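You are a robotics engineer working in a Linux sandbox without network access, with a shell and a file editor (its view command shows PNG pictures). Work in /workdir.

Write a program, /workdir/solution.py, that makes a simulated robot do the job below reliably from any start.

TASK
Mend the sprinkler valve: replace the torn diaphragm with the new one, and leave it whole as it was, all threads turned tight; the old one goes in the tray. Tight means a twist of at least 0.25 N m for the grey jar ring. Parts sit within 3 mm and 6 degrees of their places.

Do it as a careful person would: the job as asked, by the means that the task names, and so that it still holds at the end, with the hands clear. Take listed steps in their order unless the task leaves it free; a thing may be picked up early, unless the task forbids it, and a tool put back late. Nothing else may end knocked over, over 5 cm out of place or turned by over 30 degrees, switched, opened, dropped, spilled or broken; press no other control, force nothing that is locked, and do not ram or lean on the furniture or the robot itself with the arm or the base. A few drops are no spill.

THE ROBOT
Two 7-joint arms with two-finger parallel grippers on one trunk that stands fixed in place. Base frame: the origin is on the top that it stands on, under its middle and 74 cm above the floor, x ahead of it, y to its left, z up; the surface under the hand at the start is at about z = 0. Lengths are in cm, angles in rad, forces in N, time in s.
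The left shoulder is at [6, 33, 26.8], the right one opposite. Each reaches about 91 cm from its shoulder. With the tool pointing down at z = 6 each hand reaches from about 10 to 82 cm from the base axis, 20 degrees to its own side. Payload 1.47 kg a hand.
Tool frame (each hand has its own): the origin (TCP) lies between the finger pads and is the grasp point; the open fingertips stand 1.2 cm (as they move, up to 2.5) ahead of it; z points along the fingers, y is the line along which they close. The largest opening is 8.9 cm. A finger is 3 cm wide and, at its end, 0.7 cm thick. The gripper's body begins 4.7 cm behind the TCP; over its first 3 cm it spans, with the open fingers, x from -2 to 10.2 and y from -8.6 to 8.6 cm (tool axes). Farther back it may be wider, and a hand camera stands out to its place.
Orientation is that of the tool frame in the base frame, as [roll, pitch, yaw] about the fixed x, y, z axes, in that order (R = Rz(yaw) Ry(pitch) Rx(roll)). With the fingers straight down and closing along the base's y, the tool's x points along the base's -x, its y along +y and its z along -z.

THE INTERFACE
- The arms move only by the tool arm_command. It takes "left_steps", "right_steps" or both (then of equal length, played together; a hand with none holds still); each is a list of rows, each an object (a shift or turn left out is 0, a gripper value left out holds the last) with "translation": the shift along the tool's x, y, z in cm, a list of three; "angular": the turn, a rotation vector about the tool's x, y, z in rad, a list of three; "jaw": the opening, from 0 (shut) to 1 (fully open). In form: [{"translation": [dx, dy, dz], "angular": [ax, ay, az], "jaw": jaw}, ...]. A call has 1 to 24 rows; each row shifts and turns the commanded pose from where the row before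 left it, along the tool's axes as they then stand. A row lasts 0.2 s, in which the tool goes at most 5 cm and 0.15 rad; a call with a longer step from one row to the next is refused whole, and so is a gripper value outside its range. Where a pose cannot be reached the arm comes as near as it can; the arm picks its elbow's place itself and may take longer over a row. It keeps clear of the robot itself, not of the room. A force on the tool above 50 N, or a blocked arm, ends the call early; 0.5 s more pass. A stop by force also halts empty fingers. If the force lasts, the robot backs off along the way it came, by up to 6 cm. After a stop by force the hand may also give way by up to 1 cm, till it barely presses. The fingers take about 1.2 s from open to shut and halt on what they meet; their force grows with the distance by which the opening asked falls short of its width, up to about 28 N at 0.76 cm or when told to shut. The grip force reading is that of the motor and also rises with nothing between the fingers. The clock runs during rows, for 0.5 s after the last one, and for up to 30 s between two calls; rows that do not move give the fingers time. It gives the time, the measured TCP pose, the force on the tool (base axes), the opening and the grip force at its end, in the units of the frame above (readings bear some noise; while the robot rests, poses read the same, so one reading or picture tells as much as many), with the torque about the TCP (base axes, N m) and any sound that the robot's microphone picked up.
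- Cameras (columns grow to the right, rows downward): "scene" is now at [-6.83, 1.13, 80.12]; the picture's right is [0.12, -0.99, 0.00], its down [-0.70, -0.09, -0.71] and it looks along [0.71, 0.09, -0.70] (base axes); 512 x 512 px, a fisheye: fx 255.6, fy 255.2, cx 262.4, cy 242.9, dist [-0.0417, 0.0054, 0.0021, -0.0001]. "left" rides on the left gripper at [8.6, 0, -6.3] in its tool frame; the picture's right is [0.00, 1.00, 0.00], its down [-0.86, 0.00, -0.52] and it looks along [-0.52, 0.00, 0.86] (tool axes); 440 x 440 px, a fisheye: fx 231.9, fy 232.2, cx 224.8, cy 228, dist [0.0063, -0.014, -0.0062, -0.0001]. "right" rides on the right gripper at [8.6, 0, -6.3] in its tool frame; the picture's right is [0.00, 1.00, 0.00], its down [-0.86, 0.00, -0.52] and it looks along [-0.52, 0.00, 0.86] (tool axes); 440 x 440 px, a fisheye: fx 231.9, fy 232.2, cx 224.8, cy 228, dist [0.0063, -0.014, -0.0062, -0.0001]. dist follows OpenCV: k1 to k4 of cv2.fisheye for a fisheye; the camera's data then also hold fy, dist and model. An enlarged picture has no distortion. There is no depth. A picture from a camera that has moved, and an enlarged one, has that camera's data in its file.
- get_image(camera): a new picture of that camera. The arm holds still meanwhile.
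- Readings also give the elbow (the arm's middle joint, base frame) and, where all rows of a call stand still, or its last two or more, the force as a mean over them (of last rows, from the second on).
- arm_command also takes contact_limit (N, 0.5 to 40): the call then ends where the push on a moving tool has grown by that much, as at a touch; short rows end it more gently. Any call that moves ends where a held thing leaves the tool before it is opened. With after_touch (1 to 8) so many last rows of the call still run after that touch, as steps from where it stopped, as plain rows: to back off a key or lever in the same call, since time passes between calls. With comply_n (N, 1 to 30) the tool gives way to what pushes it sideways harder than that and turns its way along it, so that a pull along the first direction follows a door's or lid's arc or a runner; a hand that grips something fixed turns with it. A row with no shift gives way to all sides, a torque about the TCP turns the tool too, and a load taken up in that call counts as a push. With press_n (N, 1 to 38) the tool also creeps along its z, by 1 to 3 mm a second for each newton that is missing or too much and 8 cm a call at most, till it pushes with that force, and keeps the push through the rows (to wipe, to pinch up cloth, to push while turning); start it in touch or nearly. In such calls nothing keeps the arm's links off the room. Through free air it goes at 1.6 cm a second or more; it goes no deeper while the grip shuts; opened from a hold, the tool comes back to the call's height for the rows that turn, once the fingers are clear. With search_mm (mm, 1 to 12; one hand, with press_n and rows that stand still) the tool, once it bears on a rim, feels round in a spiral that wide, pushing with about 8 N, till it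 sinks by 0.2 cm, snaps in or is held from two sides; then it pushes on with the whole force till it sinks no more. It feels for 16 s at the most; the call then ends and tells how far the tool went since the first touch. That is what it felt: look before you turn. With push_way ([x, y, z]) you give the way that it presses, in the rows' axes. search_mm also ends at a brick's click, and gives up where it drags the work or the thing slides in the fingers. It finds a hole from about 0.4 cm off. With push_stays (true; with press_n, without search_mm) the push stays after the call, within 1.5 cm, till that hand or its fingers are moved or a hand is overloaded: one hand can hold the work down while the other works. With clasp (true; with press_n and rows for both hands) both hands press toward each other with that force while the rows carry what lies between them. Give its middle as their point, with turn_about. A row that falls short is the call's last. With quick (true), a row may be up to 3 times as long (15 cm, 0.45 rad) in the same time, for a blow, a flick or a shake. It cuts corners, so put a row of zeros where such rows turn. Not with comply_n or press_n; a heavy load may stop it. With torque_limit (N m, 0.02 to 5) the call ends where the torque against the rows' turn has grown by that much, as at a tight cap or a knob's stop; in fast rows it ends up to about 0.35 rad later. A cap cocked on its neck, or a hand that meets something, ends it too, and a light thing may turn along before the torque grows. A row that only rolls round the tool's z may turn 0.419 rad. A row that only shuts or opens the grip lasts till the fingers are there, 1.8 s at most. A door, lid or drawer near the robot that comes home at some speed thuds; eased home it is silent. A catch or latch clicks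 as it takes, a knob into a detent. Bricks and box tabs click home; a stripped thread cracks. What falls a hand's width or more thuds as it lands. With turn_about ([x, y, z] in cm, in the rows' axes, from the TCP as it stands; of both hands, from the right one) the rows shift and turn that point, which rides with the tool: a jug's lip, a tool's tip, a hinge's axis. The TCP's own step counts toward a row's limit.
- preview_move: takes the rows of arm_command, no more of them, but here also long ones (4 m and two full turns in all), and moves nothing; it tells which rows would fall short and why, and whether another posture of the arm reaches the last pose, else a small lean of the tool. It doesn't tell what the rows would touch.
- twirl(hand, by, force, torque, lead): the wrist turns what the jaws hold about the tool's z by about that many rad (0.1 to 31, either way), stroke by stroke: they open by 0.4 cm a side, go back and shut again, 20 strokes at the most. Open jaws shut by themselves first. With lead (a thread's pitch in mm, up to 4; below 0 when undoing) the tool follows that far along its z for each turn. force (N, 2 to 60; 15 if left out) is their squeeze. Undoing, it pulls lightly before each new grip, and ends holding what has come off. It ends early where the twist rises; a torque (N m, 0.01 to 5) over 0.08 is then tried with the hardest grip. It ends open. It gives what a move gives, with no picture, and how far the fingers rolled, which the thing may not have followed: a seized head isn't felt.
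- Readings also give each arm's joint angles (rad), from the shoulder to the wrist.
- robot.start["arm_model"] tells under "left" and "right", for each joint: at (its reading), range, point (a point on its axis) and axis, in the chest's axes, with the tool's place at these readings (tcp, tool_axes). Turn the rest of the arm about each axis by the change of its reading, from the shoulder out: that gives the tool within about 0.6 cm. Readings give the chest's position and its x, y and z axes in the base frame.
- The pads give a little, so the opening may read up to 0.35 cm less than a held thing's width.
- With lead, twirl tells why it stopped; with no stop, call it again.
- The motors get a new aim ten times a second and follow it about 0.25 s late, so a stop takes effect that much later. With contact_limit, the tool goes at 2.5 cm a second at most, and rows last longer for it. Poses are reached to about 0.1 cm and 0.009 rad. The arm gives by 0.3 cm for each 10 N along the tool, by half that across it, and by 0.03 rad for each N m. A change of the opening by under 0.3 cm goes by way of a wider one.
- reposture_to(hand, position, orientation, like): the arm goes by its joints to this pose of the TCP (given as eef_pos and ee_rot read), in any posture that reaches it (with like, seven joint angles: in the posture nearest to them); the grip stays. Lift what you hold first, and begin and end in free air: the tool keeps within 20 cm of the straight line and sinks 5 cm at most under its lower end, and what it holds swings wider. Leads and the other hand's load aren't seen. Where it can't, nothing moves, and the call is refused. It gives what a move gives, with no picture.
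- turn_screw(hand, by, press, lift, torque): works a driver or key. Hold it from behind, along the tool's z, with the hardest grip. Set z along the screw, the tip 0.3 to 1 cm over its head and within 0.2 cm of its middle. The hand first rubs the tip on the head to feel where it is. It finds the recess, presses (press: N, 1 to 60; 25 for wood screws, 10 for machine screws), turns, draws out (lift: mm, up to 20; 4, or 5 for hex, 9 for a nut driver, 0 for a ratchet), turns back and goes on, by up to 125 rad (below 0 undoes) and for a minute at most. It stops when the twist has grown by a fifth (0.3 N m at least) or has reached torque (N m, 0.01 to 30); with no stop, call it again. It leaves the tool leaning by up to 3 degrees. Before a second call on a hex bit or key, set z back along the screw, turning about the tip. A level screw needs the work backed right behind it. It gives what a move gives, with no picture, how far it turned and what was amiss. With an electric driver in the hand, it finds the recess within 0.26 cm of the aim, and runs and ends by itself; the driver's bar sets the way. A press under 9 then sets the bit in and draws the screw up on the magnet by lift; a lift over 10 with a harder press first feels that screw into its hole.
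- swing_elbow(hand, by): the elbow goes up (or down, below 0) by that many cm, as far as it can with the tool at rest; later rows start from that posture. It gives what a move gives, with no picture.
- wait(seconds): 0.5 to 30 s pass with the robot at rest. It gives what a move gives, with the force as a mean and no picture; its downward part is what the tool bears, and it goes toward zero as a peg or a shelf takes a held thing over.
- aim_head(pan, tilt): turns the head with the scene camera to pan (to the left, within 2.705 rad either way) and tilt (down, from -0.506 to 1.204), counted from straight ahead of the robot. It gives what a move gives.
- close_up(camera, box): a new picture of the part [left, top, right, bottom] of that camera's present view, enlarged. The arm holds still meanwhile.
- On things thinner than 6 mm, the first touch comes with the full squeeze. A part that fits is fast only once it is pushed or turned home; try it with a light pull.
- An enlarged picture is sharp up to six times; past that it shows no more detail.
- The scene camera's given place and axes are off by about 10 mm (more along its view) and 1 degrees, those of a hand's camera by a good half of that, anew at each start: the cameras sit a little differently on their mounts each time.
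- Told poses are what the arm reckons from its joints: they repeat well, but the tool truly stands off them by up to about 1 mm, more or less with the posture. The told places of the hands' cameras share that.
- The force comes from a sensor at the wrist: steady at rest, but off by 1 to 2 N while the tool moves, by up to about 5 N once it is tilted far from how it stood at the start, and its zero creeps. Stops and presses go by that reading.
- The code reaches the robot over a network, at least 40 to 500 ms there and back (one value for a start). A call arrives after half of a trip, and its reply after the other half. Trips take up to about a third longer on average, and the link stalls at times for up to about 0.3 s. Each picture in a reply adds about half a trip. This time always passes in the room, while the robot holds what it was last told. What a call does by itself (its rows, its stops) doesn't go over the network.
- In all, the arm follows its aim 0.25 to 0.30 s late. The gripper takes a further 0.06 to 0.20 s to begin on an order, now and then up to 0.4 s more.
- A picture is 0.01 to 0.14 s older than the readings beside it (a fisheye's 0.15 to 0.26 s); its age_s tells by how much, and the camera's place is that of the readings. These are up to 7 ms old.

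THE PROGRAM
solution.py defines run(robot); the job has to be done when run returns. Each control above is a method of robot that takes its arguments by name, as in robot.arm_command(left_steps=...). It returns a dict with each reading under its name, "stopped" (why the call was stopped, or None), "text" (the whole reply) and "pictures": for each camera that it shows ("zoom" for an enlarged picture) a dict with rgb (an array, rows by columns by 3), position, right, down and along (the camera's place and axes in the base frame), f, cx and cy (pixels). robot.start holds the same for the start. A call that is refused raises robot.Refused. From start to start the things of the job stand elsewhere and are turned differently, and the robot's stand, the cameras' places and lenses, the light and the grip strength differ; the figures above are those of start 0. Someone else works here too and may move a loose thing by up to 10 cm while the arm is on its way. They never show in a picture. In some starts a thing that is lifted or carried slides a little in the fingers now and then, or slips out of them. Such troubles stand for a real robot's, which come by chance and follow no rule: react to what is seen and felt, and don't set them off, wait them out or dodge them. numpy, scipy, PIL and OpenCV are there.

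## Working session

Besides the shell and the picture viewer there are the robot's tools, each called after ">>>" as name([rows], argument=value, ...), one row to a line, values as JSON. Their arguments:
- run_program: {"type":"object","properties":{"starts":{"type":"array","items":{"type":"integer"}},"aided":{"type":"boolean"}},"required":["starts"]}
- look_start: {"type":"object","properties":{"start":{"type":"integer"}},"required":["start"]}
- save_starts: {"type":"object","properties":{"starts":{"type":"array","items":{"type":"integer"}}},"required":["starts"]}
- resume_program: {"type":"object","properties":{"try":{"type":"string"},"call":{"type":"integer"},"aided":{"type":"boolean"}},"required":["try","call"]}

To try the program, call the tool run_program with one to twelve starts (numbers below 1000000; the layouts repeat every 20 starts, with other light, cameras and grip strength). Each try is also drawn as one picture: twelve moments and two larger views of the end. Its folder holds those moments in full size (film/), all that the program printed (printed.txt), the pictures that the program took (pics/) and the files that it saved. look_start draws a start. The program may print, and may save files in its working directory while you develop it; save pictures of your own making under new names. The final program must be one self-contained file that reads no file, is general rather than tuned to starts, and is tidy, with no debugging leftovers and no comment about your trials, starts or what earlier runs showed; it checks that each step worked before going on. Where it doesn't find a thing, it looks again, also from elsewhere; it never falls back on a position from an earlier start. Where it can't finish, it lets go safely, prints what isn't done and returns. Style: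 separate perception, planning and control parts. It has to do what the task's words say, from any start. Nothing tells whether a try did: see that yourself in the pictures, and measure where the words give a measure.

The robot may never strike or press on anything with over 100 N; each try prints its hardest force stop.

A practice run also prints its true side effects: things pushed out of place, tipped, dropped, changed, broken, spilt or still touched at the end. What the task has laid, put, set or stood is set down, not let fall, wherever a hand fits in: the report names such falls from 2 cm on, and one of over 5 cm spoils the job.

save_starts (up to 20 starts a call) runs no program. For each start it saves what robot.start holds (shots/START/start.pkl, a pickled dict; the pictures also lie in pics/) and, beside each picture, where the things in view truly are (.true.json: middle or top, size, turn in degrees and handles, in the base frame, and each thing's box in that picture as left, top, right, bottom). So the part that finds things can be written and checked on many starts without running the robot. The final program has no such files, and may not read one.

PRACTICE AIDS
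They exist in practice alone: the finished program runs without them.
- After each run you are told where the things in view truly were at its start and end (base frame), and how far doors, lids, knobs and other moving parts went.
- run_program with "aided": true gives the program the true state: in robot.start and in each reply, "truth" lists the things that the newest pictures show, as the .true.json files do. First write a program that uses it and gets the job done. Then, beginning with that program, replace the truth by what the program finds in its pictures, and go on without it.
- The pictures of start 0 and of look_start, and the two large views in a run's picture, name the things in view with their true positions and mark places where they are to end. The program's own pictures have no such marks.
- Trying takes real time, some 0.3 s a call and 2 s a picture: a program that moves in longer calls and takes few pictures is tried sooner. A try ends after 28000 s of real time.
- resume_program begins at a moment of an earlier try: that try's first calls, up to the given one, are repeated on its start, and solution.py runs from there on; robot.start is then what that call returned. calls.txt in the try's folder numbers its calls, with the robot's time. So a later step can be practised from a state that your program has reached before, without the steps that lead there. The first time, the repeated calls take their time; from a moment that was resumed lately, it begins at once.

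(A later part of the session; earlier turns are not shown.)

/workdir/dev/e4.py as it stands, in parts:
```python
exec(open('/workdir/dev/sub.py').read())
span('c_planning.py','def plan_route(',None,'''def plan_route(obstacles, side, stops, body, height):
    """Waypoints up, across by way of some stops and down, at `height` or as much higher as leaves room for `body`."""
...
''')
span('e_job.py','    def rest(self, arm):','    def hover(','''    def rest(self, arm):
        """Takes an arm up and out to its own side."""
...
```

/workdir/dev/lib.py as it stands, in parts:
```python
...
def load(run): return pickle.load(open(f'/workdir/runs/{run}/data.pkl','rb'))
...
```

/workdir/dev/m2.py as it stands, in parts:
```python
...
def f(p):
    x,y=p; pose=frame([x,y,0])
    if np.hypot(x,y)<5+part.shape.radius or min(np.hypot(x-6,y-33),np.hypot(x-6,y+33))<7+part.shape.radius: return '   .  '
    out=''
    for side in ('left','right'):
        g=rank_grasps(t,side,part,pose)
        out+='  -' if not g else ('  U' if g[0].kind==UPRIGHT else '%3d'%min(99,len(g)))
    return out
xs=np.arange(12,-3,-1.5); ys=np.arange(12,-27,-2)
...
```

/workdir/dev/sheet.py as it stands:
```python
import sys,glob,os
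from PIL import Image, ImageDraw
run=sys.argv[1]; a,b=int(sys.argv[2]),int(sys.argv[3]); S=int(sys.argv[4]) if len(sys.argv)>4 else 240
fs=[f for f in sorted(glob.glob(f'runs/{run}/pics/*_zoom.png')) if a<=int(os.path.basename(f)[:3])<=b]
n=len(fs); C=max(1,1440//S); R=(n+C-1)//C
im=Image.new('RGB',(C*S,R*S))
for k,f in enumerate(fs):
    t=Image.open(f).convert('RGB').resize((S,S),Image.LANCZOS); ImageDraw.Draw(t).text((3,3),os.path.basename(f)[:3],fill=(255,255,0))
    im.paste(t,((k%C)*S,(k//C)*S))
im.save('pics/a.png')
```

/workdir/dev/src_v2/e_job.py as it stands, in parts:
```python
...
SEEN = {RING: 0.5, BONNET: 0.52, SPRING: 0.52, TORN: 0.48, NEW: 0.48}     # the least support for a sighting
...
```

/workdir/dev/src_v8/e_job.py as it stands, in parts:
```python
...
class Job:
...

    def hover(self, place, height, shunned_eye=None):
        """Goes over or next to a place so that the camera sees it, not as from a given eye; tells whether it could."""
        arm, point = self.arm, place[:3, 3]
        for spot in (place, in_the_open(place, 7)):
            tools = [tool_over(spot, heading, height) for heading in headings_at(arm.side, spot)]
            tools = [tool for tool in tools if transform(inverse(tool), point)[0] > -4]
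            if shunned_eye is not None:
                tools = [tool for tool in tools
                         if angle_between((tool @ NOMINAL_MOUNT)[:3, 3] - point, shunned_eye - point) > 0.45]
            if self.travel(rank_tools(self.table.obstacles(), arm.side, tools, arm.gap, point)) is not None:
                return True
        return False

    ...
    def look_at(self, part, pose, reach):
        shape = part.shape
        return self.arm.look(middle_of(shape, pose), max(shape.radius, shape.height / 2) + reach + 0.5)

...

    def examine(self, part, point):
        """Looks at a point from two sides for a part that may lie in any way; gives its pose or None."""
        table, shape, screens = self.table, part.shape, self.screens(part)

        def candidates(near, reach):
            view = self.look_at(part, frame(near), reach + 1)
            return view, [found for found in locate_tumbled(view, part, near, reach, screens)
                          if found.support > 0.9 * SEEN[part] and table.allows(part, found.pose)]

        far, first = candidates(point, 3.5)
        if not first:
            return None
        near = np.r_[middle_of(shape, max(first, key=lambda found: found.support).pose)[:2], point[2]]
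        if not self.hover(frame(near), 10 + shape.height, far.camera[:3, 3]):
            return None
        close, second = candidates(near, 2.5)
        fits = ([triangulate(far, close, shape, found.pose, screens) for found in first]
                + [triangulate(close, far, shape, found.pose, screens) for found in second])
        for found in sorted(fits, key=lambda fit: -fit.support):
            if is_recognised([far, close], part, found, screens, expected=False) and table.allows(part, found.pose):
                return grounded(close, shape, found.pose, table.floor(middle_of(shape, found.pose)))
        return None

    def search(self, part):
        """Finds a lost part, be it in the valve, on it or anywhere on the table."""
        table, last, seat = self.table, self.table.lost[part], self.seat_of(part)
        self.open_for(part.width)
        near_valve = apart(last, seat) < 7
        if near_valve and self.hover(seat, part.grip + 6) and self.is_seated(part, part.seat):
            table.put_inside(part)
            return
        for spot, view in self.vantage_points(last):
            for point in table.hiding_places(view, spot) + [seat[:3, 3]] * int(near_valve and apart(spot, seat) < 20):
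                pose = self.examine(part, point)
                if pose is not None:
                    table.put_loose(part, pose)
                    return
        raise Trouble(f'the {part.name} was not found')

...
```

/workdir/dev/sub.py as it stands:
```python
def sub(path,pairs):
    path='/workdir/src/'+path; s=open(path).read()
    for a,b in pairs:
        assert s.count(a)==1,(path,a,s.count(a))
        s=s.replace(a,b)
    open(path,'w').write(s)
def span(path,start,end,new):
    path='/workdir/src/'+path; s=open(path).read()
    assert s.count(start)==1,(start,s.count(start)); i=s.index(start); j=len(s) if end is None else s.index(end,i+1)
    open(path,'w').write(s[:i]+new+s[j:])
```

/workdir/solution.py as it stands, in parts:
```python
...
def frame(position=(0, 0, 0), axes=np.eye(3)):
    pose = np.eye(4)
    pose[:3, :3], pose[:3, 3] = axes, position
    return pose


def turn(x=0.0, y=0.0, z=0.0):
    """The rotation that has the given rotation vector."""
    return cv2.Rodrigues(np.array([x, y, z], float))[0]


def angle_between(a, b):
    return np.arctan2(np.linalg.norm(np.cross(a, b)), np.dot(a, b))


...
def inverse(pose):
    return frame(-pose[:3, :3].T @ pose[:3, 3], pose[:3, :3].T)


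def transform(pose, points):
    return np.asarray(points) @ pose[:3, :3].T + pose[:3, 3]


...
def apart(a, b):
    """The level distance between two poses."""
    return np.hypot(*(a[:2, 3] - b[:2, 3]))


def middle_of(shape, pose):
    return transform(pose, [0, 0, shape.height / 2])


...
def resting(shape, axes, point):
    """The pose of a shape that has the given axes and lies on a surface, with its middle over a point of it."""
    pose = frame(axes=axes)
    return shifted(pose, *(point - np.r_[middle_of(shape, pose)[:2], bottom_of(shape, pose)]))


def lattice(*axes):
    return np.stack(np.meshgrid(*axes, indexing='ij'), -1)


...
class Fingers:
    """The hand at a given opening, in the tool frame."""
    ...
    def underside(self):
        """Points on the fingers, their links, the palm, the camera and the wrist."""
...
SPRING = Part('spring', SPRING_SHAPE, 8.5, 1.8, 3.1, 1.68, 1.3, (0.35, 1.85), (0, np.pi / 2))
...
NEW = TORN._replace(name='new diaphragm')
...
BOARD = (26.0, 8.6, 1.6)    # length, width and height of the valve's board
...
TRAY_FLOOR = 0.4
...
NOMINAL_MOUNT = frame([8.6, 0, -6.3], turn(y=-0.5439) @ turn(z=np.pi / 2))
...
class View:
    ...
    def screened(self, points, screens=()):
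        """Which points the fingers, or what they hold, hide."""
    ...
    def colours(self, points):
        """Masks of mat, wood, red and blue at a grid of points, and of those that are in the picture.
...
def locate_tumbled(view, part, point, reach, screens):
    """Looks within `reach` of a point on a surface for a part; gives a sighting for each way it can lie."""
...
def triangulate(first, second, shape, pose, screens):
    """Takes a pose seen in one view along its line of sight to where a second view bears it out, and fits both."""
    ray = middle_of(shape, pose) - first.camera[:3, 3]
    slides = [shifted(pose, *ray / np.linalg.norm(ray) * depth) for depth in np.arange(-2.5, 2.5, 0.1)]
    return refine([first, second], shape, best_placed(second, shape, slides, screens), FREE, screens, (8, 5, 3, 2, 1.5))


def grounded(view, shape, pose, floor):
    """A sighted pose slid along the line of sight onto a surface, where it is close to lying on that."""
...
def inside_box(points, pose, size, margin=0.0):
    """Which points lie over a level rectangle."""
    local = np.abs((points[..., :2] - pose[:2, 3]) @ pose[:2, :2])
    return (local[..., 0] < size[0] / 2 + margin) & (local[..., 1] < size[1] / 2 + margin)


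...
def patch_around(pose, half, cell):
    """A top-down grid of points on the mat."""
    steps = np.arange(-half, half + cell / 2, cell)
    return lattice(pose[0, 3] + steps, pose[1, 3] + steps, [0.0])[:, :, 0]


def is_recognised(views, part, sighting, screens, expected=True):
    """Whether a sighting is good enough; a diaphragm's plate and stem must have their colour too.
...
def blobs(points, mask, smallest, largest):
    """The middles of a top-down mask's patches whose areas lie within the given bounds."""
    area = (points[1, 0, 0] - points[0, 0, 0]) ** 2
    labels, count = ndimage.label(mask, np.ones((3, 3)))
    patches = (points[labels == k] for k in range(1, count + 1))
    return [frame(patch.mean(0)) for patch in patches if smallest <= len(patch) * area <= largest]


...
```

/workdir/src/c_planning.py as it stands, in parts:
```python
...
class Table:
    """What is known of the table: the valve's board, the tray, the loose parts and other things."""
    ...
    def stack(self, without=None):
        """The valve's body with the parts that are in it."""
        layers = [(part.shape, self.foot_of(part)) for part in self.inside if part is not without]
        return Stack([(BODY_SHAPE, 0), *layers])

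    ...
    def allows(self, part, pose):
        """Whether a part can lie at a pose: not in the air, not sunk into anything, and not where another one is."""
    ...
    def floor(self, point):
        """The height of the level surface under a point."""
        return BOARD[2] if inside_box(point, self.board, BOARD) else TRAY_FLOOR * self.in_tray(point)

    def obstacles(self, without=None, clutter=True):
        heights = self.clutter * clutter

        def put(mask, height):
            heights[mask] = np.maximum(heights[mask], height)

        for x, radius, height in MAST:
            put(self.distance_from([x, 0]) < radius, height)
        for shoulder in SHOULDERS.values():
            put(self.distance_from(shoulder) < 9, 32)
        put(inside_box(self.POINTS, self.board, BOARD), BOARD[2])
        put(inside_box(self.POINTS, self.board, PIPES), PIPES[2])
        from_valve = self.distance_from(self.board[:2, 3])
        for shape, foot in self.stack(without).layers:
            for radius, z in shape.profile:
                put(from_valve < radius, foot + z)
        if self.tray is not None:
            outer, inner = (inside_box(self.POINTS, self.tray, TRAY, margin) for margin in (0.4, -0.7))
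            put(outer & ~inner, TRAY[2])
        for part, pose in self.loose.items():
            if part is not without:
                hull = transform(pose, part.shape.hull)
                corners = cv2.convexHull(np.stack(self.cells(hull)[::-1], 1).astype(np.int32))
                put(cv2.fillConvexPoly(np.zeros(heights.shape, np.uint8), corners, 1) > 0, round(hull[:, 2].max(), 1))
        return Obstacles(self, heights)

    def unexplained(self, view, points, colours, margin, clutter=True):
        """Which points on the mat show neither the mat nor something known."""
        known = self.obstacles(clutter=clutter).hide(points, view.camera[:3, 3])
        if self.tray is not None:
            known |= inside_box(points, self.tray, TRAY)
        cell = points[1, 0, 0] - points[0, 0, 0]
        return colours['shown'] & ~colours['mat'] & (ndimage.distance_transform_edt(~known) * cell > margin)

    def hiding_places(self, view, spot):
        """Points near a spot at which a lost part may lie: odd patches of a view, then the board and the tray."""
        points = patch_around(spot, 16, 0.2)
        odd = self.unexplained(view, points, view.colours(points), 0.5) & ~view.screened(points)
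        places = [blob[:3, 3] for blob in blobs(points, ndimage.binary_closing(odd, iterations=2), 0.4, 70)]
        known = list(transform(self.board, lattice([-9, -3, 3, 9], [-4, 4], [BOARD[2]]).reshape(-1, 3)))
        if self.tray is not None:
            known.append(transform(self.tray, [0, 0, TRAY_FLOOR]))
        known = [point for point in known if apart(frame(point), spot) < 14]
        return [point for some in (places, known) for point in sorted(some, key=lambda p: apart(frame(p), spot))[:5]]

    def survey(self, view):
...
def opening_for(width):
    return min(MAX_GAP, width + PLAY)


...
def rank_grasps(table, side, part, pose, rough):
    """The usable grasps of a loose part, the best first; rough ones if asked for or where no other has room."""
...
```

View /workdir/pics/a.png

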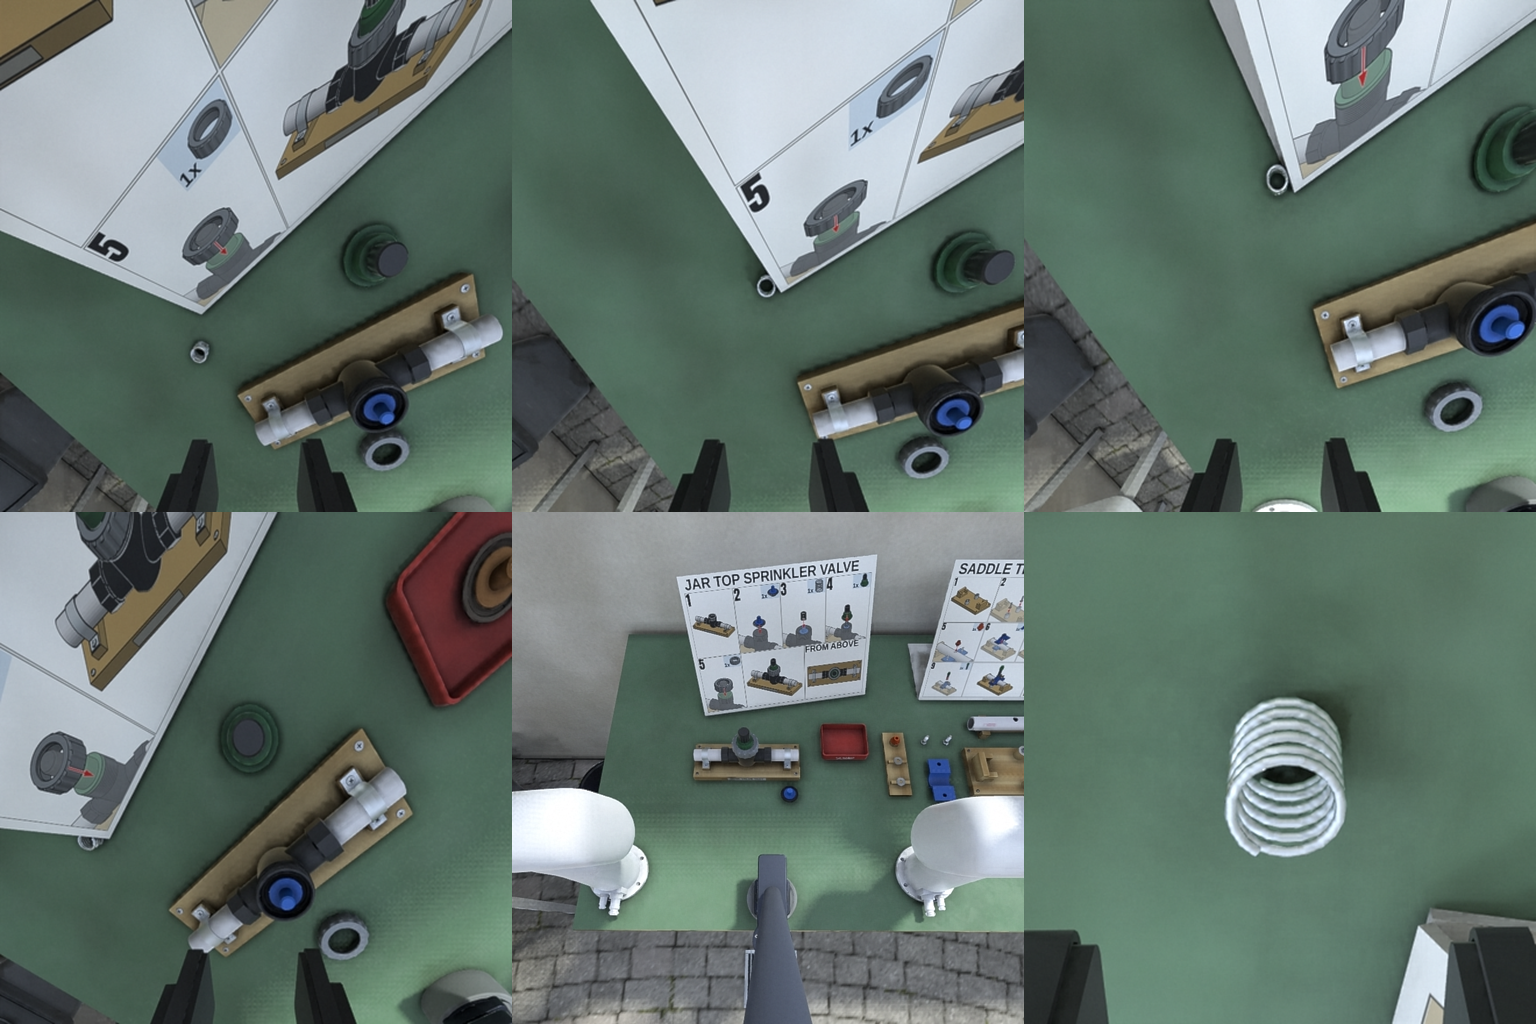

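```bash
cd /workdir && ls runs/051_start408/pics | grep zoom.png | tr '\n' ' ' | sed 's/_zoom.png//g'; echo; python dev/sheet.py 051_start408 225 480 205; ls shots | tr '\n' ' '; python - <<'EOF'
import json,glob
for f in sorted(glob.glob('shots/*/pics/*scene*.true.json'))[:40]:
    j=json.load(open(f)); 
    L=j if isinstance(j,list) else j.get('things',j)
    print(f.split('/')[1],[{k:v for k,v in t.items() if k!='box'} for t in L if 'valve leaflet' in t['name']])
EOF
```

```text
011 013 020 026 034 041 046 111 119 128 136 144 153 161 169 178 184 193 201 206 207 213 218 221 230 234 251 258 262 268 275 276 281 287 292 295 303 308 316 333 344 356 363 369 370 376 383 387 390 401 408 417 421 424 433 437 444 450 455 458 466 470 486 492 496 499 508 512 519 556 568 573 574 
0 1 10 1000 1001 1002 1003 1004 1005 1006 1007 1008 1009 1010 1011 1012 1013 1014 1015 1016 1017 1018 1019 11 112 113 114 115 116 117 118 119 12 120 121 122 123 13 14 15 16 17 18 19 2 3 4 40 41 42 43 44 45 46 47 48 49 5 50020 50021 50022 50023 50024 50025 50026 50027 50028 50029 50030 50031 50032 50033 50034 50035 50036 50037 50038 50039 6 7 8 9 0 [{'name': 'valve leaflet', 'centre': [53.7, 2.7, 13.3], 'size': [42.0, 19.3, 26.5], 'yaw': -91.0, 'tilt': 0, 'foot_top_z': [0.0, 26.5]}]
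1 [{'name': 'valve leaflet', 'centre': [51.7, 12.8, 13.3], 'size': [42.0, 19.3, 26.5], 'yaw': -93.0, 'tilt': 0, 'foot_top_z': [0.0, 26.5]}]
10 [{'name': 'valve leaflet', 'centre': [48.6, 17.5, 13.3], 'size': [42.0, 19.3, 26.5], 'yaw': -80.0, 'tilt': 0, 'foot_top_z': [0.0, 26.5]}]
1000 [{'name': 'valve leaflet', 'centre': [53.7, 2.7, 13.3], 'size': [42.0, 19.3, 26.5], 'yaw': -91.0, 'tilt': 0, 'foot_top_z': [0.0, 26.5]}]
1001 [{'name': 'valve leaflet', 'centre': [51.7, 12.8, 13.3], 'size': [42.0, 19.3, 26.5], 'yaw': -93.0, 'tilt': 0, 'foot_top_z': [0.0, 26.5]}]
1002 [{'name': 'valve leaflet', 'centre': [46.4, 21.7, 13.3], 'size': [42.0, 19.3, 26.5], 'yaw': -80.0, 'tilt': 0, 'foot_top_z': [0.0, 26.5]}]
1003 [{'name': 'valve leaflet', 'centre': [54.7, 20.3, 13.3], 'size': [42.0, 19.3, 26.5], 'yaw': -85.0, 'tilt': 0, 'foot_top_z': [0.0, 26.5]}]
1004 [{'name': 'valve leaflet', 'centre': [52.4, 19.3, 13.3], 'size': [42.0, 19.3, 26.5], 'yaw': -81.0, 'tilt': 0, 'foot_top_z': [0.0, 26.5]}]
1005 [{'name': 'valve leaflet', 'centre': [55.8, 17.5, 13.3], 'size': [42.0, 19.3, 26.5], 'yaw': -96.0, 'tilt': 0, 'foot_top_z': [0.0, 26.5]}]
1006 [{'name': 'valve leaflet', 'centre': [59.0, 14.1, 13.3], 'size': [42.0, 19.3, 26.5], 'yaw': -85.0, 'tilt': 0, 'foot_top_z': [0.0, 26.5]}]
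1007 [{'name': 'valve leaflet', 'centre': [57.3, 25.7, 13.3], 'size': [42.0, 19.3, 26.5], 'yaw': -95.0, 'tilt': 0, 'foot_top_z': [0.0, 26.5]}]
1008 [{'name': 'valve leaflet', 'centre': [41.6, 25.3, 13.3], 'size': [42.0, 19.3, 26.5], 'yaw': -76.0, 'tilt': 0, 'foot_top_z': [0.0, 26.5]}]
1009 [{'name': 'valve leaflet', 'centre': [59.1, 0.0, 13.3], 'size': [42.0, 19.3, 26.5], 'yaw': -94.0, 'tilt': 0, 'foot_top_z': [0.0, 26.5]}]
1010 [{'name': 'valve leaflet', 'centre': [48.6, 17.5, 13.3], 'size': [42.0, 19.3, 26.5], 'yaw': -80.0, 'tilt': 0, 'foot_top_z': [0.0, 26.5]}]
1011 [{'name': 'valve leaflet', 'centre': [49.9, -2.3, 13.3], 'size': [42.0, 19.3, 26.5], 'yaw': -90.0, 'tilt': 0, 'foot_top_z': [0.0, 26.5]}]
1012 [{'name': 'valve leaflet', 'centre': [58.7, 2.1, 13.3], 'size': [42.0, 19.3, 26.5], 'yaw': -91.0, 'tilt': 0, 'foot_top_z': [0.0, 26.5]}]
1013 [{'name': 'valve leaflet', 'centre': [59.0, -2.0, 13.3], 'size': [42.0, 19.3, 26.5], 'yaw': -81.0, 'tilt': 0, 'foot_top_z': [0.0, 26.5]}]
1014 [{'name': 'valve leaflet', 'centre': [48.8, 18.0, 13.3], 'size': [42.0, 19.3, 26.5], 'yaw': -95.0, 'tilt': 0, 'foot_top_z': [0.0, 26.5]}]
1015 [{'name': 'valve leaflet', 'centre': [46.4, 17.6, 13.3], 'size': [42.0, 19.3, 26.5], 'yaw': -87.0, 'tilt': 0, 'foot_top_z': [0.0, 26.5]}]
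1016 [{'name': 'valve leaflet', 'centre': [50.3, 0.2, 13.3], 'size': [42.0, 19.3, 26.5], 'yaw': -95.0, 'tilt': 0, 'foot_top_z': [0.0, 26.5]}]
1017 [{'name': 'valve leaflet', 'centre': [52.2, 11.6, 13.3], 'size': [42.0, 19.3, 26.5], 'yaw': -90.0, 'tilt': 0, 'foot_top_z': [0.0, 26.5]}]
1018 [{'name': 'valve leaflet', 'centre': [47.3, 16.8, 13.3], 'size': [42.0, 19.3, 26.5], 'yaw': -86.0, 'tilt': 0, 'foot_top_z': [0.0, 26.5]}]
1019 [{'name': 'valve leaflet', 'centre': [54.7, 15.0, 13.3], 'size': [42.0, 19.3, 26.5], 'yaw': -98.0, 'tilt': 0, 'foot_top_z': [0.0, 26.5]}]
11 [{'name': 'valve leaflet', 'centre': [49.9, -2.3, 13.3], 'size': [42.0, 19.3, 26.5], 'yaw': -90.0, 'tilt': 0, 'foot_top_z': [0.0, 26.5]}]
112 [{'name': 'valve leaflet', 'centre': [58.7, 2.1, 13.3], 'size': [42.0, 19.3, 26.5], 'yaw': -91.0, 'tilt': 0, 'foot_top_z': [0.0, 26.5]}]
113 [{'name': 'valve leaflet', 'centre': [59.0, -2.0, 13.3], 'size': [42.0, 19.3, 26.5], 'yaw': -81.0, 'tilt': 0, 'foot_top_z': [0.0, 26.5]}]
114 [{'name': 'valve leaflet', 'centre': [48.8, 18.0, 13.3], 'size': [42.0, 19.3, 26.5], 'yaw': -95.0, 'tilt': 0, 'foot_top_z': [0.0, 26.5]}]
115 [{'name': 'valve leaflet', 'centre': [46.4, 17.6, 13.3], 'size': [42.0, 19.3, 26.5], 'yaw': -87.0, 'tilt': 0, 'foot_top_z': [0.0, 26.5]}]
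116 [{'name': 'valve leaflet', 'centre': [50.3, 0.2, 13.3], 'size': [42.0, 19.3, 26.5], 'yaw': -95.0, 'tilt': 0, 'foot_top_z': [0.0, 26.5]}]
117 [{'name': 'valve leaflet', 'centre': [52.3, 11.6, 13.3], 'size': [42.0, 19.3, 26.5], 'yaw': -90.0, 'tilt': 0, 'foot_top_z': [0.0, 26.5]}]
118 [{'name': 'valve leaflet', 'centre': [47.2, 16.8, 13.3], 'size': [42.0, 19.3, 26.5], 'yaw': -86.0, 'tilt': 0, 'foot_top_z': [0.0, 26.5]}]
119 [{'name': 'valve leaflet', 'centre': [54.7, 15.0, 13.3], 'size': [42.0, 19.3, 26.5], 'yaw': -98.0, 'tilt': 0, 'foot_top_z': [0.0, 26.5]}]
12 [{'name': 'valve leaflet', 'centre': [58.7, 2.1, 13.3], 'size': [42.0, 19.3, 26.5], 'yaw': -91.0, 'tilt': 0, 'foot_top_z': [0.0, 26.5]}]
120 [{'name': 'valve leaflet', 'centre': [53.7, 2.7, 13.3], 'size': [42.0, 19.3, 26.5], 'yaw': -91.0, 'tilt': 0, 'foot_top_z': [0.0, 26.5]}]
121 [{'name': 'valve leaflet', 'centre': [51.7, 12.9, 13.3], 'size': [42.0, 19.3, 26.5], 'yaw': -93.0, 'tilt': 0, 'foot_top_z': [0.0, 26.5]}]
122 [{'name': 'valve leaflet', 'centre': [46.4, 21.7, 13.3], 'size': [42.0, 19.3, 26.5], 'yaw': -80.0, 'tilt': 0, 'foot_top_z': [0.0, 26.5]}]
123 [{'name': 'valve leaflet', 'centre': [54.7, 20.3, 13.3], 'size': [42.0, 19.3, 26.5], 'yaw': -85.0, 'tilt': 0, 'foot_top_z': [0.0, 26.5]}]
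13 [{'name': 'valve leaflet', 'centre': [59.0, -2.0, 13.3], 'size': [42.0, 19.3, 26.5], 'yaw': -81.0, 'tilt': 0, 'foot_top_z': [0.0, 26.5]}]
14 [{'name': 'valve leaflet', 'centre': [48.8, 18.0, 13.3], 'size': [42.0, 19.3, 26.5], 'yaw': -95.0, 'tilt': 0, 'foot_top_z': [0.0, 26.5]}]
15 [{'name': 'valve leaflet', 'centre': [46.4, 17.6, 13.3], 'size': [42.0, 19.3, 26.5], 'yaw': -87.0, 'tilt': 0, 'foot_top_z': [0.0, 26.5]}]
```

View /workdir/pics/a.png

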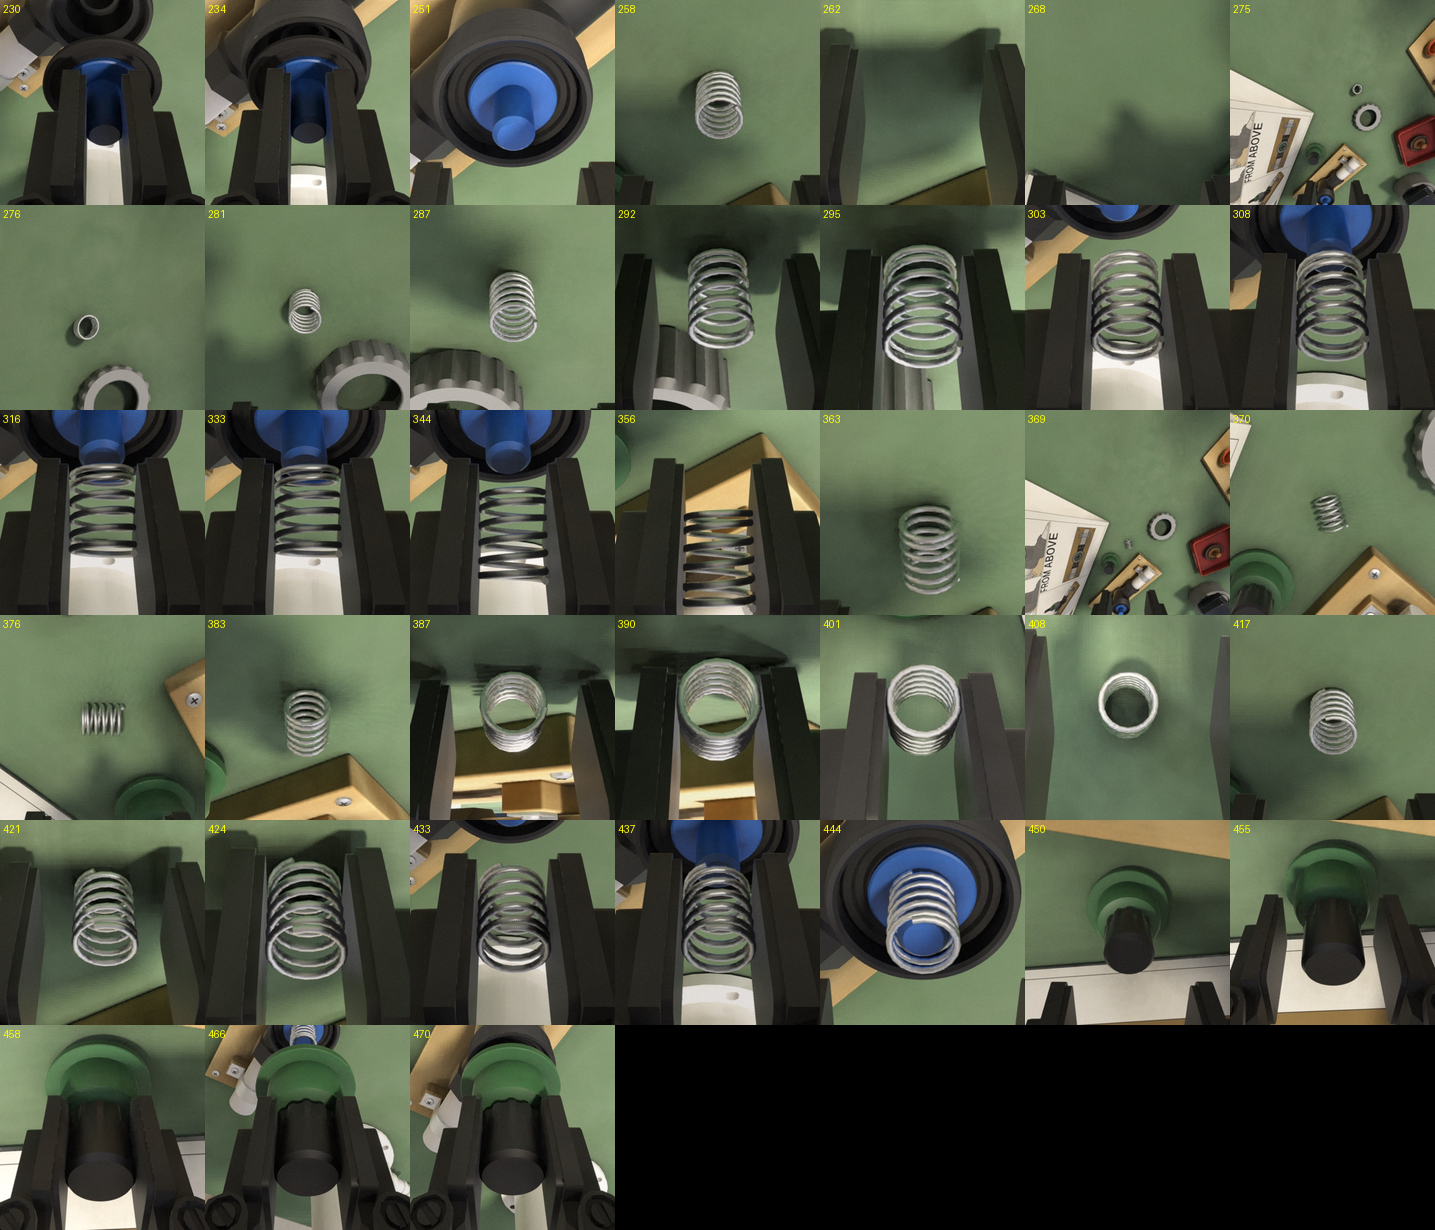

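```bash
cd /workdir && python - <<'EOF'
exec(open('dev/sub.py').read())
sub('c_planning.py', [
("""    def obstacles(self, without=None, clutter=True):
        heights = self.clutter * clutter
""", """    def footprint(self, part):
        \"\"\"The cells that a loose part covers.\"\"\"
        cells = self.cells(transform(self.loose[part], part.shape.hull))
        corners = cv2.convexHull(np.stack(cells[::-1], 1).astype(np.int32))
        return cv2.fillConvexPoly(np.zeros(self.clutter.shape, np.uint8), corners, 1) > 0

    def clutter_beside(self, part):
        \"\"\"The clutter, with any piece that was mapped too large to leave room for a loose part trimmed all round.\"\"\"
        if part not in self.loose:
            return self.clutter
        needed = ndimage.binary_dilation(self.footprint(part))
        pieces, depth = ndimage.label(self.clutter)[0], ndimage.distance_transform_edt(self.clutter) * self.CELL
        return self.clutter * ~(np.isin(pieces, pieces[needed]) & (depth <= min(depth[needed].max(), 2.5)))

    def obstacles(self, without=None, clutter=True):
        heights = self.clutter_beside(without) * clutter
"""),
("""                hull = transform(pose, part.shape.hull)
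                corners = cv2.convexHull(np.stack(self.cells(hull)[::-1], 1).astype(np.int32))
                put(cv2.fillConvexPoly(np.zeros(heights.shape, np.uint8), corners, 1) > 0, round(hull[:, 2].max(), 1))
""", """                put(self.footprint(part), round(transform(pose, part.shape.hull)[:, 2].max(), 1))
"""),
("""    def hiding_places(self, view, spot):
        \"\"\"Points near a spot at which a lost part may lie: odd patches of a view, then the board and the tray.\"\"\"
        points = patch_around(spot, 16, 0.2)
        odd = self.unexplained(view, points, view.colours(points), 0.5) & ~view.screened(points)
        places = [blob[:3, 3] for blob in blobs(points, ndimage.binary_closing(odd, iterations=2), 0.4, 70)]
        known = list(transform(self.board, lattice([-9, -3, 3, 9], [-4, 4], [BOARD[2]]).reshape(-1, 3)))
        if self.tray is not None:
            known.append(transform(self.tray, [0, 0, TRAY_FLOOR]))
        known = [point for point in known if apart(frame(point), spot) < 14]
        return [point for some in (places, known) for point in sorted(some, key=lambda p: apart(frame(p), spot))[:5]]
""", """    def fringe(self, spot):
        \"\"\"Points on the mat along the foot of all things but the board, a little apart, the nearest to a spot first.\"\"\"
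        taken = self.obstacles().heights > 0
        points = self.POINTS[ndimage.binary_dilation(taken) & ~taken & ~inside_box(self.POINTS, self.board, BOARD, 1)]
        while len(points):
            nearest = points[np.linalg.norm(points - spot[:3, 3], axis=1).argmin()]
            points = points[np.linalg.norm(points - nearest, axis=1) > 4.5]
            yield nearest

    def hiding_places(self, view, spot):
        \"\"\"Points near a spot at which a lost part may lie: odd patches of a view, then on and against known things.\"\"\"
        points = patch_around(spot, 16, 0.2)
        odd = self.unexplained(view, points, view.colours(points), 0.5) & ~view.screened(points)
        patches = [blob[:3, 3] for blob in blobs(points, ndimage.binary_closing(odd, iterations=2), 0.4, 70)]
        on_top = list(transform(self.board, lattice([-9, -3, 3, 9], [-4, 4], [BOARD[2]]).reshape(-1, 3)))
        if self.tray is not None:
            on_top.append(transform(self.tray, [0, 0, TRAY_FLOOR]))

        def nearest(places, reach):
            return sorted((place for place in places if apart(frame(place), spot) < reach),
                          key=lambda place: apart(frame(place), spot))[:5]

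        return nearest(patches, np.inf) + nearest(on_top, 14) + nearest(self.fringe(spot), 14)
"""),
])
sub('e_job.py', [
("""    def hover(self, place, height, shunned_eye=None):
        \"\"\"Goes over or next to a place so that the camera sees it, not as from a given eye; tells whether it could.\"\"\"
""", """    def hover(self, place, height, eyes=()):
        \"\"\"Goes over or next to a place so that the camera sees it, not as from given eyes; tells whether it could.\"\"\"
"""),
("""            if shunned_eye is not None:
                tools = [tool for tool in tools
                         if angle_between((tool @ NOMINAL_MOUNT)[:3, 3] - point, shunned_eye - point) > 0.45]
""", """            tools = [tool for tool in tools
                     if all(angle_between((tool @ NOMINAL_MOUNT)[:3, 3] - point, eye - point) > 0.45 for eye in eyes)]
"""),
])
span('e_job.py', "    def examine(self, part, point):", "    def search(self, part):", '''    def examine(self, part, point):
        """Looks at a point from two sides for a part that may lie in any way; gives its pose or None.

        A clear first sighting that the second look does not bear out is tried from further sides.
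        """
        table, shape, screens = self.table, part.shape, self.screens(part)

        def candidates(near, reach):
            view = self.look_at(part, frame(near), reach + 1)
            return view, [found for found in locate_tumbled(view, part, near, reach, screens)
                          if found.support > 0.9 * SEEN[part] and table.allows(part, found.pose)]

        far, first = candidates(point, 3.5)
        if not first:
            return None
        best = max(first, key=lambda found: found.support)
        near, eyes = np.r_[middle_of(shape, best.pose)[:2], point[2]], [far.camera[:3, 3]]
        for _ in range(3 if best.support > SEEN[part] + 0.1 else 1):
            if not self.hover(frame(near), 10 + shape.height, eyes):
                break
            close, second = candidates(near, 2.5)
            eyes.append(close.camera[:3, 3])
            fits = ([triangulate(far, close, shape, found.pose, screens) for found in first]
                    + [triangulate(close, far, shape, found.pose, screens) for found in second])
            for found in sorted(fits, key=lambda fit: -fit.support):
                if is_recognised([far, close], part, found, screens, expected=False) and table.allows(part, found.pose):
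                    return grounded(close, shape, found.pose, table.floor(middle_of(shape, found.pose)))
        return None

''')
EOF
sh dev/build.sh final; awk 'length>120' solution.py; cat dev/off.py; cat > dev/k1.py <<'EOF'
exec(open('/workdir/dev/lib.py').read())
tabs={}
for f in sorted(glob.glob('/workdir/runs/0[34]*/data.pkl')):
    run=f.split('/')[-2]; s=int(run.split('start')[-1])%20
    try: D=load(run)
    except Exception: continue
    w=[d for d in D if d['part']=='wide' and 'table' in d]
    if w: tabs[s]=(run,pickle.loads(w[0]['table']))
import json
def card(s):
    j=json.load(open(glob.glob(f'/workdir/shots/{s}/pics/*scene*.true.json')[0])); L=j if isinstance(j,list) else j.get('things',j)
    t=[t for t in L if t['name']=='valve leaflet'][0]
    return frame([*t['centre'][:2],0],turn(z=np.radians(t['yaw']+90)))@frame([-9.65,0,0])   # x depth, y left
def true_room(C,pts):
    q=transform(inverse(C),pts); side=np.abs(q[:,1])-21; face=(q[:,2]-2.137*q[:,0])/2.36
    return np.where((side>0)&(face>0),np.hypot(side,face),np.maximum(side,face)).min()
def job(s):
    run,d=tabs[s]; t=Table(); t.__dict__.update(d); t.inside=[NEW]; t.loose={}; t.lost={}
    C=card(s); out=[]
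    for name,local,lean,yaw in [('sideU',(2.3,21.9),0,0),('sideL',(1.5,21.9),np.pi/2,0),('frontU',(-.9,10),0,0),('frontL',(-.9,0),np.pi/2,np.pi/2),('frontL2',(-.9,-12),np.pi/2,np.pi/2),('rightU',(2,-21.9),0,0)]:
        p=transform(C,[*local,0]); pose=resting(SPRING.shape,C[:3,:3]@turn(z=yaw)@turn(y=lean),p); t.loose={SPRING:pose}
        side='left' if p[1]>-8 else 'right'
        g=rank_grasps(t,side,SPRING,pose,False) or rank_grasps(t,side,SPRING,pose,True)
        t.loose={}; fr=min(np.linalg.norm(q-p) for q in t.fringe(frame(p+[-4,1,0])))
        out.append(f'{name} f{fr:.1f} '+('NONE' if not g else 'k%d t%.0f r%.1f'%(g[0].kind,np.degrees(np.arcsin(g[0].tool[2,0])),true_room(C,transform(g[0].tool,Fingers(opening_for(g[0].width)).underside())))))
    return s,run,out
with Pool(4) as P:
    for s,run,out in P.map(job,sorted(tabs)): print(s,' | '.join(out))
EOF
time python dev/k1.py
```

```text
1945 solution.py
import sys,pickle,time,glob
src=''.join(open(f).read() for f in sorted(glob.glob('/workdir/src/[a-y]_*.py')))
exec(compile(src,'core','exec'))
from PIL import Image
np.set_printoptions(suppress=True,precision=3,linewidth=200)
def overlay(view,items,scale=1,screens=()):
    im=cv2.resize(view.rgb,None,fx=scale,fy=scale,interpolation=cv2.INTER_CUBIC)
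    for shape,pose in items:
        for u,v in view.outline(shape,pose,screens)[1]: cv2.circle(im,(int(((u+.5)*scale-.5)*16),int(((v+.5)*scale-.5)*16)),int(10*scale+6),(255,0,255),-1,cv2.LINE_AA,4)
    return im
def sheet(ims,cols,path='/workdir/pics/a.png'):
    ims=list(ims)+[ims[0]*0]*(-len(ims)%cols)
    Image.fromarray(np.vstack([np.hstack(ims[i:i+cols]) for i in range(0,len(ims),cols)])).save(path)
def handviews(D,mount=NOMINAL_MOUNT):
    tools=[camera_pose(d['pic'])@inverse(NOMINAL_MOUNT) for d in D]
    off=np.mean([t[:3,3]-d['pose'][0] for t,d in zip(tools,D)],0)
    return [View(d['pic'],shifted(t,*-off)@mount,shifted(t,*-off),d['last'][d['side']+'_finger_gap']) for t,d in zip(tools,D)]
2 sideU f1.9 k2 t-16 r-0.7 | sideL f1.1 k2 t-16 r-1.0 | frontU f1.8 k2 t-2 r0.0 | frontL f2.1 NONE | frontL2 f2.2 k2 t-2 r0.7 | rightU f1.9 k2 t-16 r0.2
3 sideU f2.5 k2 t-16 r-0.7 | sideL f1.7 k2 t-16 r-0.6 | frontU f1.2 k2 t-16 r0.1 | frontL f1.1 NONE | frontL2 f1.1 NONE | rightU f2.2 k2 t-16 r0.4
5 sideU f2.6 k2 t-30 r-0.3 | sideL f2.5 k2 t-16 r-0.6 | frontU f1.0 NONE | frontL f0.9 NONE | frontL2 f0.9 k2 t-2 r-0.3 | rightU f2.3 k2 t-16 r0.2
6 sideU f1.9 k2 t-16 r-0.2 | sideL f1.3 k2 t55 r-0.2 | frontU f0.9 k2 t41 r0.3 | frontL f2.2 NONE | frontL2 f2.3 k2 t-2 r0.7 | rightU f1.4 k2 t-16 r-0.5
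7 sideU f2.5 NONE | sideL f1.7 k1 t55 r-1.0 | frontU f0.3 k2 t41 r0.3 | frontL f0.7 NONE | frontL2 f0.9 k2 t-2 r-0.3 | rightU f2.0 k2 t-16 r0.2
8 sideU f2.5 k2 t-2 r-0.7 | sideL f1.8 k2 t-2 r-0.5 | frontU f1.1 NONE | frontL f1.9 NONE | frontL2 f1.9 k2 t-2 r0.7 | rightU f2.0 k2 t-16 r0.1
10 sideU f1.6 k2 t-16 r-0.7 | sideL f0.8 k2 t-16 r0.2 | frontU f1.0 k2 t-2 r0.0 | frontL f1.8 NONE | frontL2 f1.7 k2 t-2 r0.7 | rightU f2.0 k2 t-30 r-0.3
12 sideU f2.2 k2 t-16 r0.4 | sideL f1.4 k2 t55 r-0.2 | frontU f1.2 NONE | frontL f1.2 k2 t-16 r-0.0 | frontL2 f1.3 NONE | rightU f1.9 NONE
13 sideU f1.8 k2 t-16 r0.1 | sideL f1.7 k2 t-16 r0.2 | frontU f0.8 k2 t-2 r0.7 | frontL f2.2 k2 t-2 r0.7 | frontL2 f1.8 NONE | rightU f1.3 k2 t41 r-0.5
14 sideU f2.8 k2 t-16 r-1.0 | sideL f2.1 k2 t55 r-0.2 | frontU f0.4 NONE | frontL f1.1 NONE | frontL2 f1.1 NONE | rightU f2.4 k2 t-16 r0.2
15 sideU f2.4 k2 t-16 r-0.7 | sideL f1.6 k2 t-16 r-1.0 | frontU f1.0 k2 t-2 r0.1 | frontL f1.0 NONE | frontL2 f0.9 NONE | rightU f1.0 k2 t-16 r0.4
16 sideU f2.4 k2 t-30 r-0.3 | sideL f2.1 NONE | frontU f0.2 k2 t-16 r0.8 | frontL f0.9 NONE | frontL2 f0.9 k2 t-2 r0.7 | rightU f1.6 k2 t-16 r0.2
17 sideU f2.4 k2 t-16 r-0.8 | sideL f1.6 k2 t-16 r-1.0 | frontU f0.9 NONE | frontL f0.9 k2 t-2 r0.7 | frontL2 f0.9 k2 t-2 r0.7 | rightU f2.2 NONE
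18 sideU f2.3 k2 t-16 r-0.7 | sideL f1.5 k2 t-16 r-1.0 | frontU f2.1 k2 t-2 r0.1 | frontL f1.0 NONE | frontL2 f1.4 k2 t-2 r0.7 | rightU f2.1 k2 t-16 r0.4
19 sideU f2.5 k2 t-30 r0.3 | sideL f1.7 k2 t-16 r0.2 | frontU f0.7 NONE | frontL f1.1 NONE | frontL2 f0.6 NONE | rightU f2.4 k2 t-16 r0.1
real	0m22.115s
user	0m39.166s
sys	0m1.437s
```

```bash
cd /workdir && python - <<'EOF'
exec(open('dev/sub.py').read())
sub('c_planning.py', [("needed = ndimage.binary_dilation(self.footprint(part))","needed = self.footprint(part)")])
s=open('dev/k1.py').read()
s=s.replace("""        side='left' if p[1]>-8 else 'right'
        g=rank_grasps(t,side,SPRING,pose,False) or rank_grasps(t,side,SPRING,pose,True)
""","""        for side in ('left','right'):
            g=rank_grasps(t,side,SPRING,pose,False) or rank_grasps(t,side,SPRING,pose,True)
            if g: break
""").replace("f'{name} f{fr:.1f} '","f'{name} {side[0]} '").replace("    C=card(s); out=[]\n","""    C=card(s); out=[]
    if len(sys.argv)>1:
        q=transform(inverse(C),t.POINTS); near=(np.abs(q[...,1])<30)&(q[...,0]>-1.5); t.clutter[near]=0
        t.clutter=np.maximum(t.clutter,np.minimum(28,np.ceil(2.137*q[...,0]+.5))*((np.abs(q[...,1])<21.2)&(q[...,0]>-.2)))
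""")
open('dev/k1.py','w').write(s)
EOF
python dev/k1.py; echo ideal; python dev/k1.py ideal
```

```text
2 sideU l k2 t-16 r-0.7 | sideL l k2 t-16 r-1.0 | frontU r NONE | frontL r NONE | frontL2 l k2 t-2 r0.7 | rightU l k2 t-16 r0.2
3 sideU l k2 t-16 r-0.7 | sideL l k2 t-16 r-0.6 | frontU r k2 t-2 r0.8 | frontL r NONE | frontL2 r NONE | rightU l k2 t-16 r0.4
5 sideU l k2 t-30 r-0.3 | sideL l k2 t-16 r-0.6 | frontU r k2 t-2 r0.8 | frontL r NONE | frontL2 r k2 t-2 r0.7 | rightU l k2 t-16 r0.2
6 sideU l k2 t-16 r-0.2 | sideL l k2 t55 r-0.2 | frontU r k2 t-2 r0.6 | frontL r k2 t-2 r0.7 | frontL2 l k2 t-2 r0.7 | rightU l k2 t-30 r0.6
7 sideU r NONE | sideL l k1 t55 r-1.0 | frontU l k2 t-16 r0.1 | frontL r k2 t-2 r0.7 | frontL2 r k2 t-2 r0.7 | rightU l k2 t-16 r0.2
8 sideU l k2 t-2 r-0.7 | sideL l k2 t-2 r-0.1 | frontU r NONE | frontL r NONE | frontL2 l k2 t-2 r0.7 | rightU l k2 t-16 r0.1
10 sideU l k2 t-16 r-0.1 | sideL l k2 t-16 r0.4 | frontU r k2 t-2 r0.7 | frontL r NONE | frontL2 l k2 t-2 r0.7 | rightU l k2 t-30 r0.4
12 sideU l k2 t-30 r-0.2 | sideL l k2 t-16 r0.4 | frontU r k2 t-2 r0.7 | frontL r NONE | frontL2 r NONE | rightU r NONE
13 sideU l k2 t-16 r-0.1 | sideL l k2 t-16 r0.2 | frontU l k2 t-2 r0.7 | frontL l k2 t-2 r0.7 | frontL2 l k2 t-2 r0.7 | rightU l k2 t-16 r-0.3
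14 sideU l k2 t-16 r-1.0 | sideL l k2 t55 r-0.2 | frontU r k2 t-2 r0.8 | frontL r NONE | frontL2 r NONE | rightU l k2 t-16 r0.2
15 sideU l k2 t-16 r-0.7 | sideL l k2 t-16 r-0.6 | frontU r k2 t-2 r0.6 | frontL r NONE | frontL2 r NONE | rightU l k2 t-16 r0.4
16 sideU l k2 t-30 r-0.3 | sideL r NONE | frontU l k2 t-16 r0.8 | frontL r NONE | frontL2 l k2 t-2 r0.7 | rightU l k2 t-16 r0.2
17 sideU l k2 t-16 r-0.8 | sideL l k2 t-16 r-0.6 | frontU r k2 t-2 r0.7 | frontL l k2 t-2 r0.7 | frontL2 l k2 t-2 r0.7 | rightU r NONE
18 sideU l k2 t-30 r-0.1 | sideL l k2 t-16 r0.4 | frontU r k2 t-2 r0.6 | frontL r NONE | frontL2 l k2 t-2 r0.7 | rightU l k2 t-16 r0.4
19 sideU l k2 t-30 r-0.4 | sideL l k2 t-16 r-0.6 | frontU r k2 t-2 r0.5 | frontL r NONE | frontL2 r NONE | rightU l k2 t-16 r-0.0
ideal
2 sideU l k2 t-16 r0.0 | sideL r NONE | frontU r NONE | frontL r NONE | frontL2 l k2 t-2 r0.7 | rightU l k2 t-16 r0.2
3 sideU l k2 t-16 r0.2 | sideL r NONE | frontU l k2 t27 r0.9 | frontL r k2 t-2 r0.7 | frontL2 l k2 t-2 r0.7 | rightU l k2 t-16 r0.4
5 sideU l k2 t-16 r0.3 | sideL r NONE | frontU l k2 t27 r0.9 | frontL r NONE | frontL2 r k2 t-2 r0.7 | rightU l k2 t-16 r0.2
6 sideU l k2 t-16 r0.2 | sideL r NONE | frontU l k2 t41 r0.3 | frontL r k2 t-2 r0.7 | frontL2 l k2 t-2 r0.7 | rightU l k2 t-16 r0.4
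7 sideU r NONE | sideL l k2 t-2 r0.1 | frontU l k2 t41 r0.3 | frontL r k2 t-2 r0.7 | frontL2 r k2 t-2 r0.7 | rightU l k2 t-16 r0.2
8 sideU l k2 t-16 r-0.1 | sideL r NONE | frontU l k2 t-2 r0.2 | frontL r NONE | frontL2 l k2 t-2 r0.7 | rightU l k2 t-16 r0.1
10 sideU l k2 t-16 r0.0 | sideL r NONE | frontU l k0 t0 r0.3 | frontL r NONE | frontL2 l k2 t-2 r0.7 | rightU l k2 t-16 r0.2
12 sideU l k2 t-16 r0.4 | sideL r NONE | frontU l k2 t27 r1.0 | frontL l k2 t-2 r0.7 | frontL2 l k2 t-2 r0.7 | rightU r NONE
13 sideU l k2 t-16 r0.1 | sideL r NONE | frontU l k0 t0 r0.5 | frontL l k2 t-2 r0.7 | frontL2 l k2 t-2 r0.7 | rightU r NONE
14 sideU l k2 t-16 r0.3 | sideL r NONE | frontU r k2 t-2 r0.6 | frontL r k2 t-2 r0.7 | frontL2 r NONE | rightU l k2 t-16 r0.2
15 sideU l k2 t-16 r0.3 | sideL r NONE | frontU r k2 t-2 r0.6 | frontL l k2 t-2 r0.7 | frontL2 l k2 t-2 r0.7 | rightU r NONE
16 sideU l k2 t-16 r0.3 | sideL l k2 t-2 r0.1 | frontU l k0 t0 r0.4 | frontL l k2 t-2 r0.7 | frontL2 l k2 t-2 r0.7 | rightU l k2 t-16 r0.2
17 sideU r NONE | sideL r NONE | frontU l k2 t27 r1.1 | frontL l k2 t-2 r0.7 | frontL2 l k2 t-2 r0.7 | rightU r NONE
18 sideU r NONE | sideL r NONE | frontU r k2 t-2 r0.6 | frontL r NONE | frontL2 l k2 t-2 r0.7 | rightU l k2 t-16 r0.4
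19 sideU l k2 t-16 r0.2 | sideL r NONE | frontU l k2 t27 r0.8 | frontL r k2 t-2 r0.7 | frontL2 r k2 t-2 r0.7 | rightU r NONE
```

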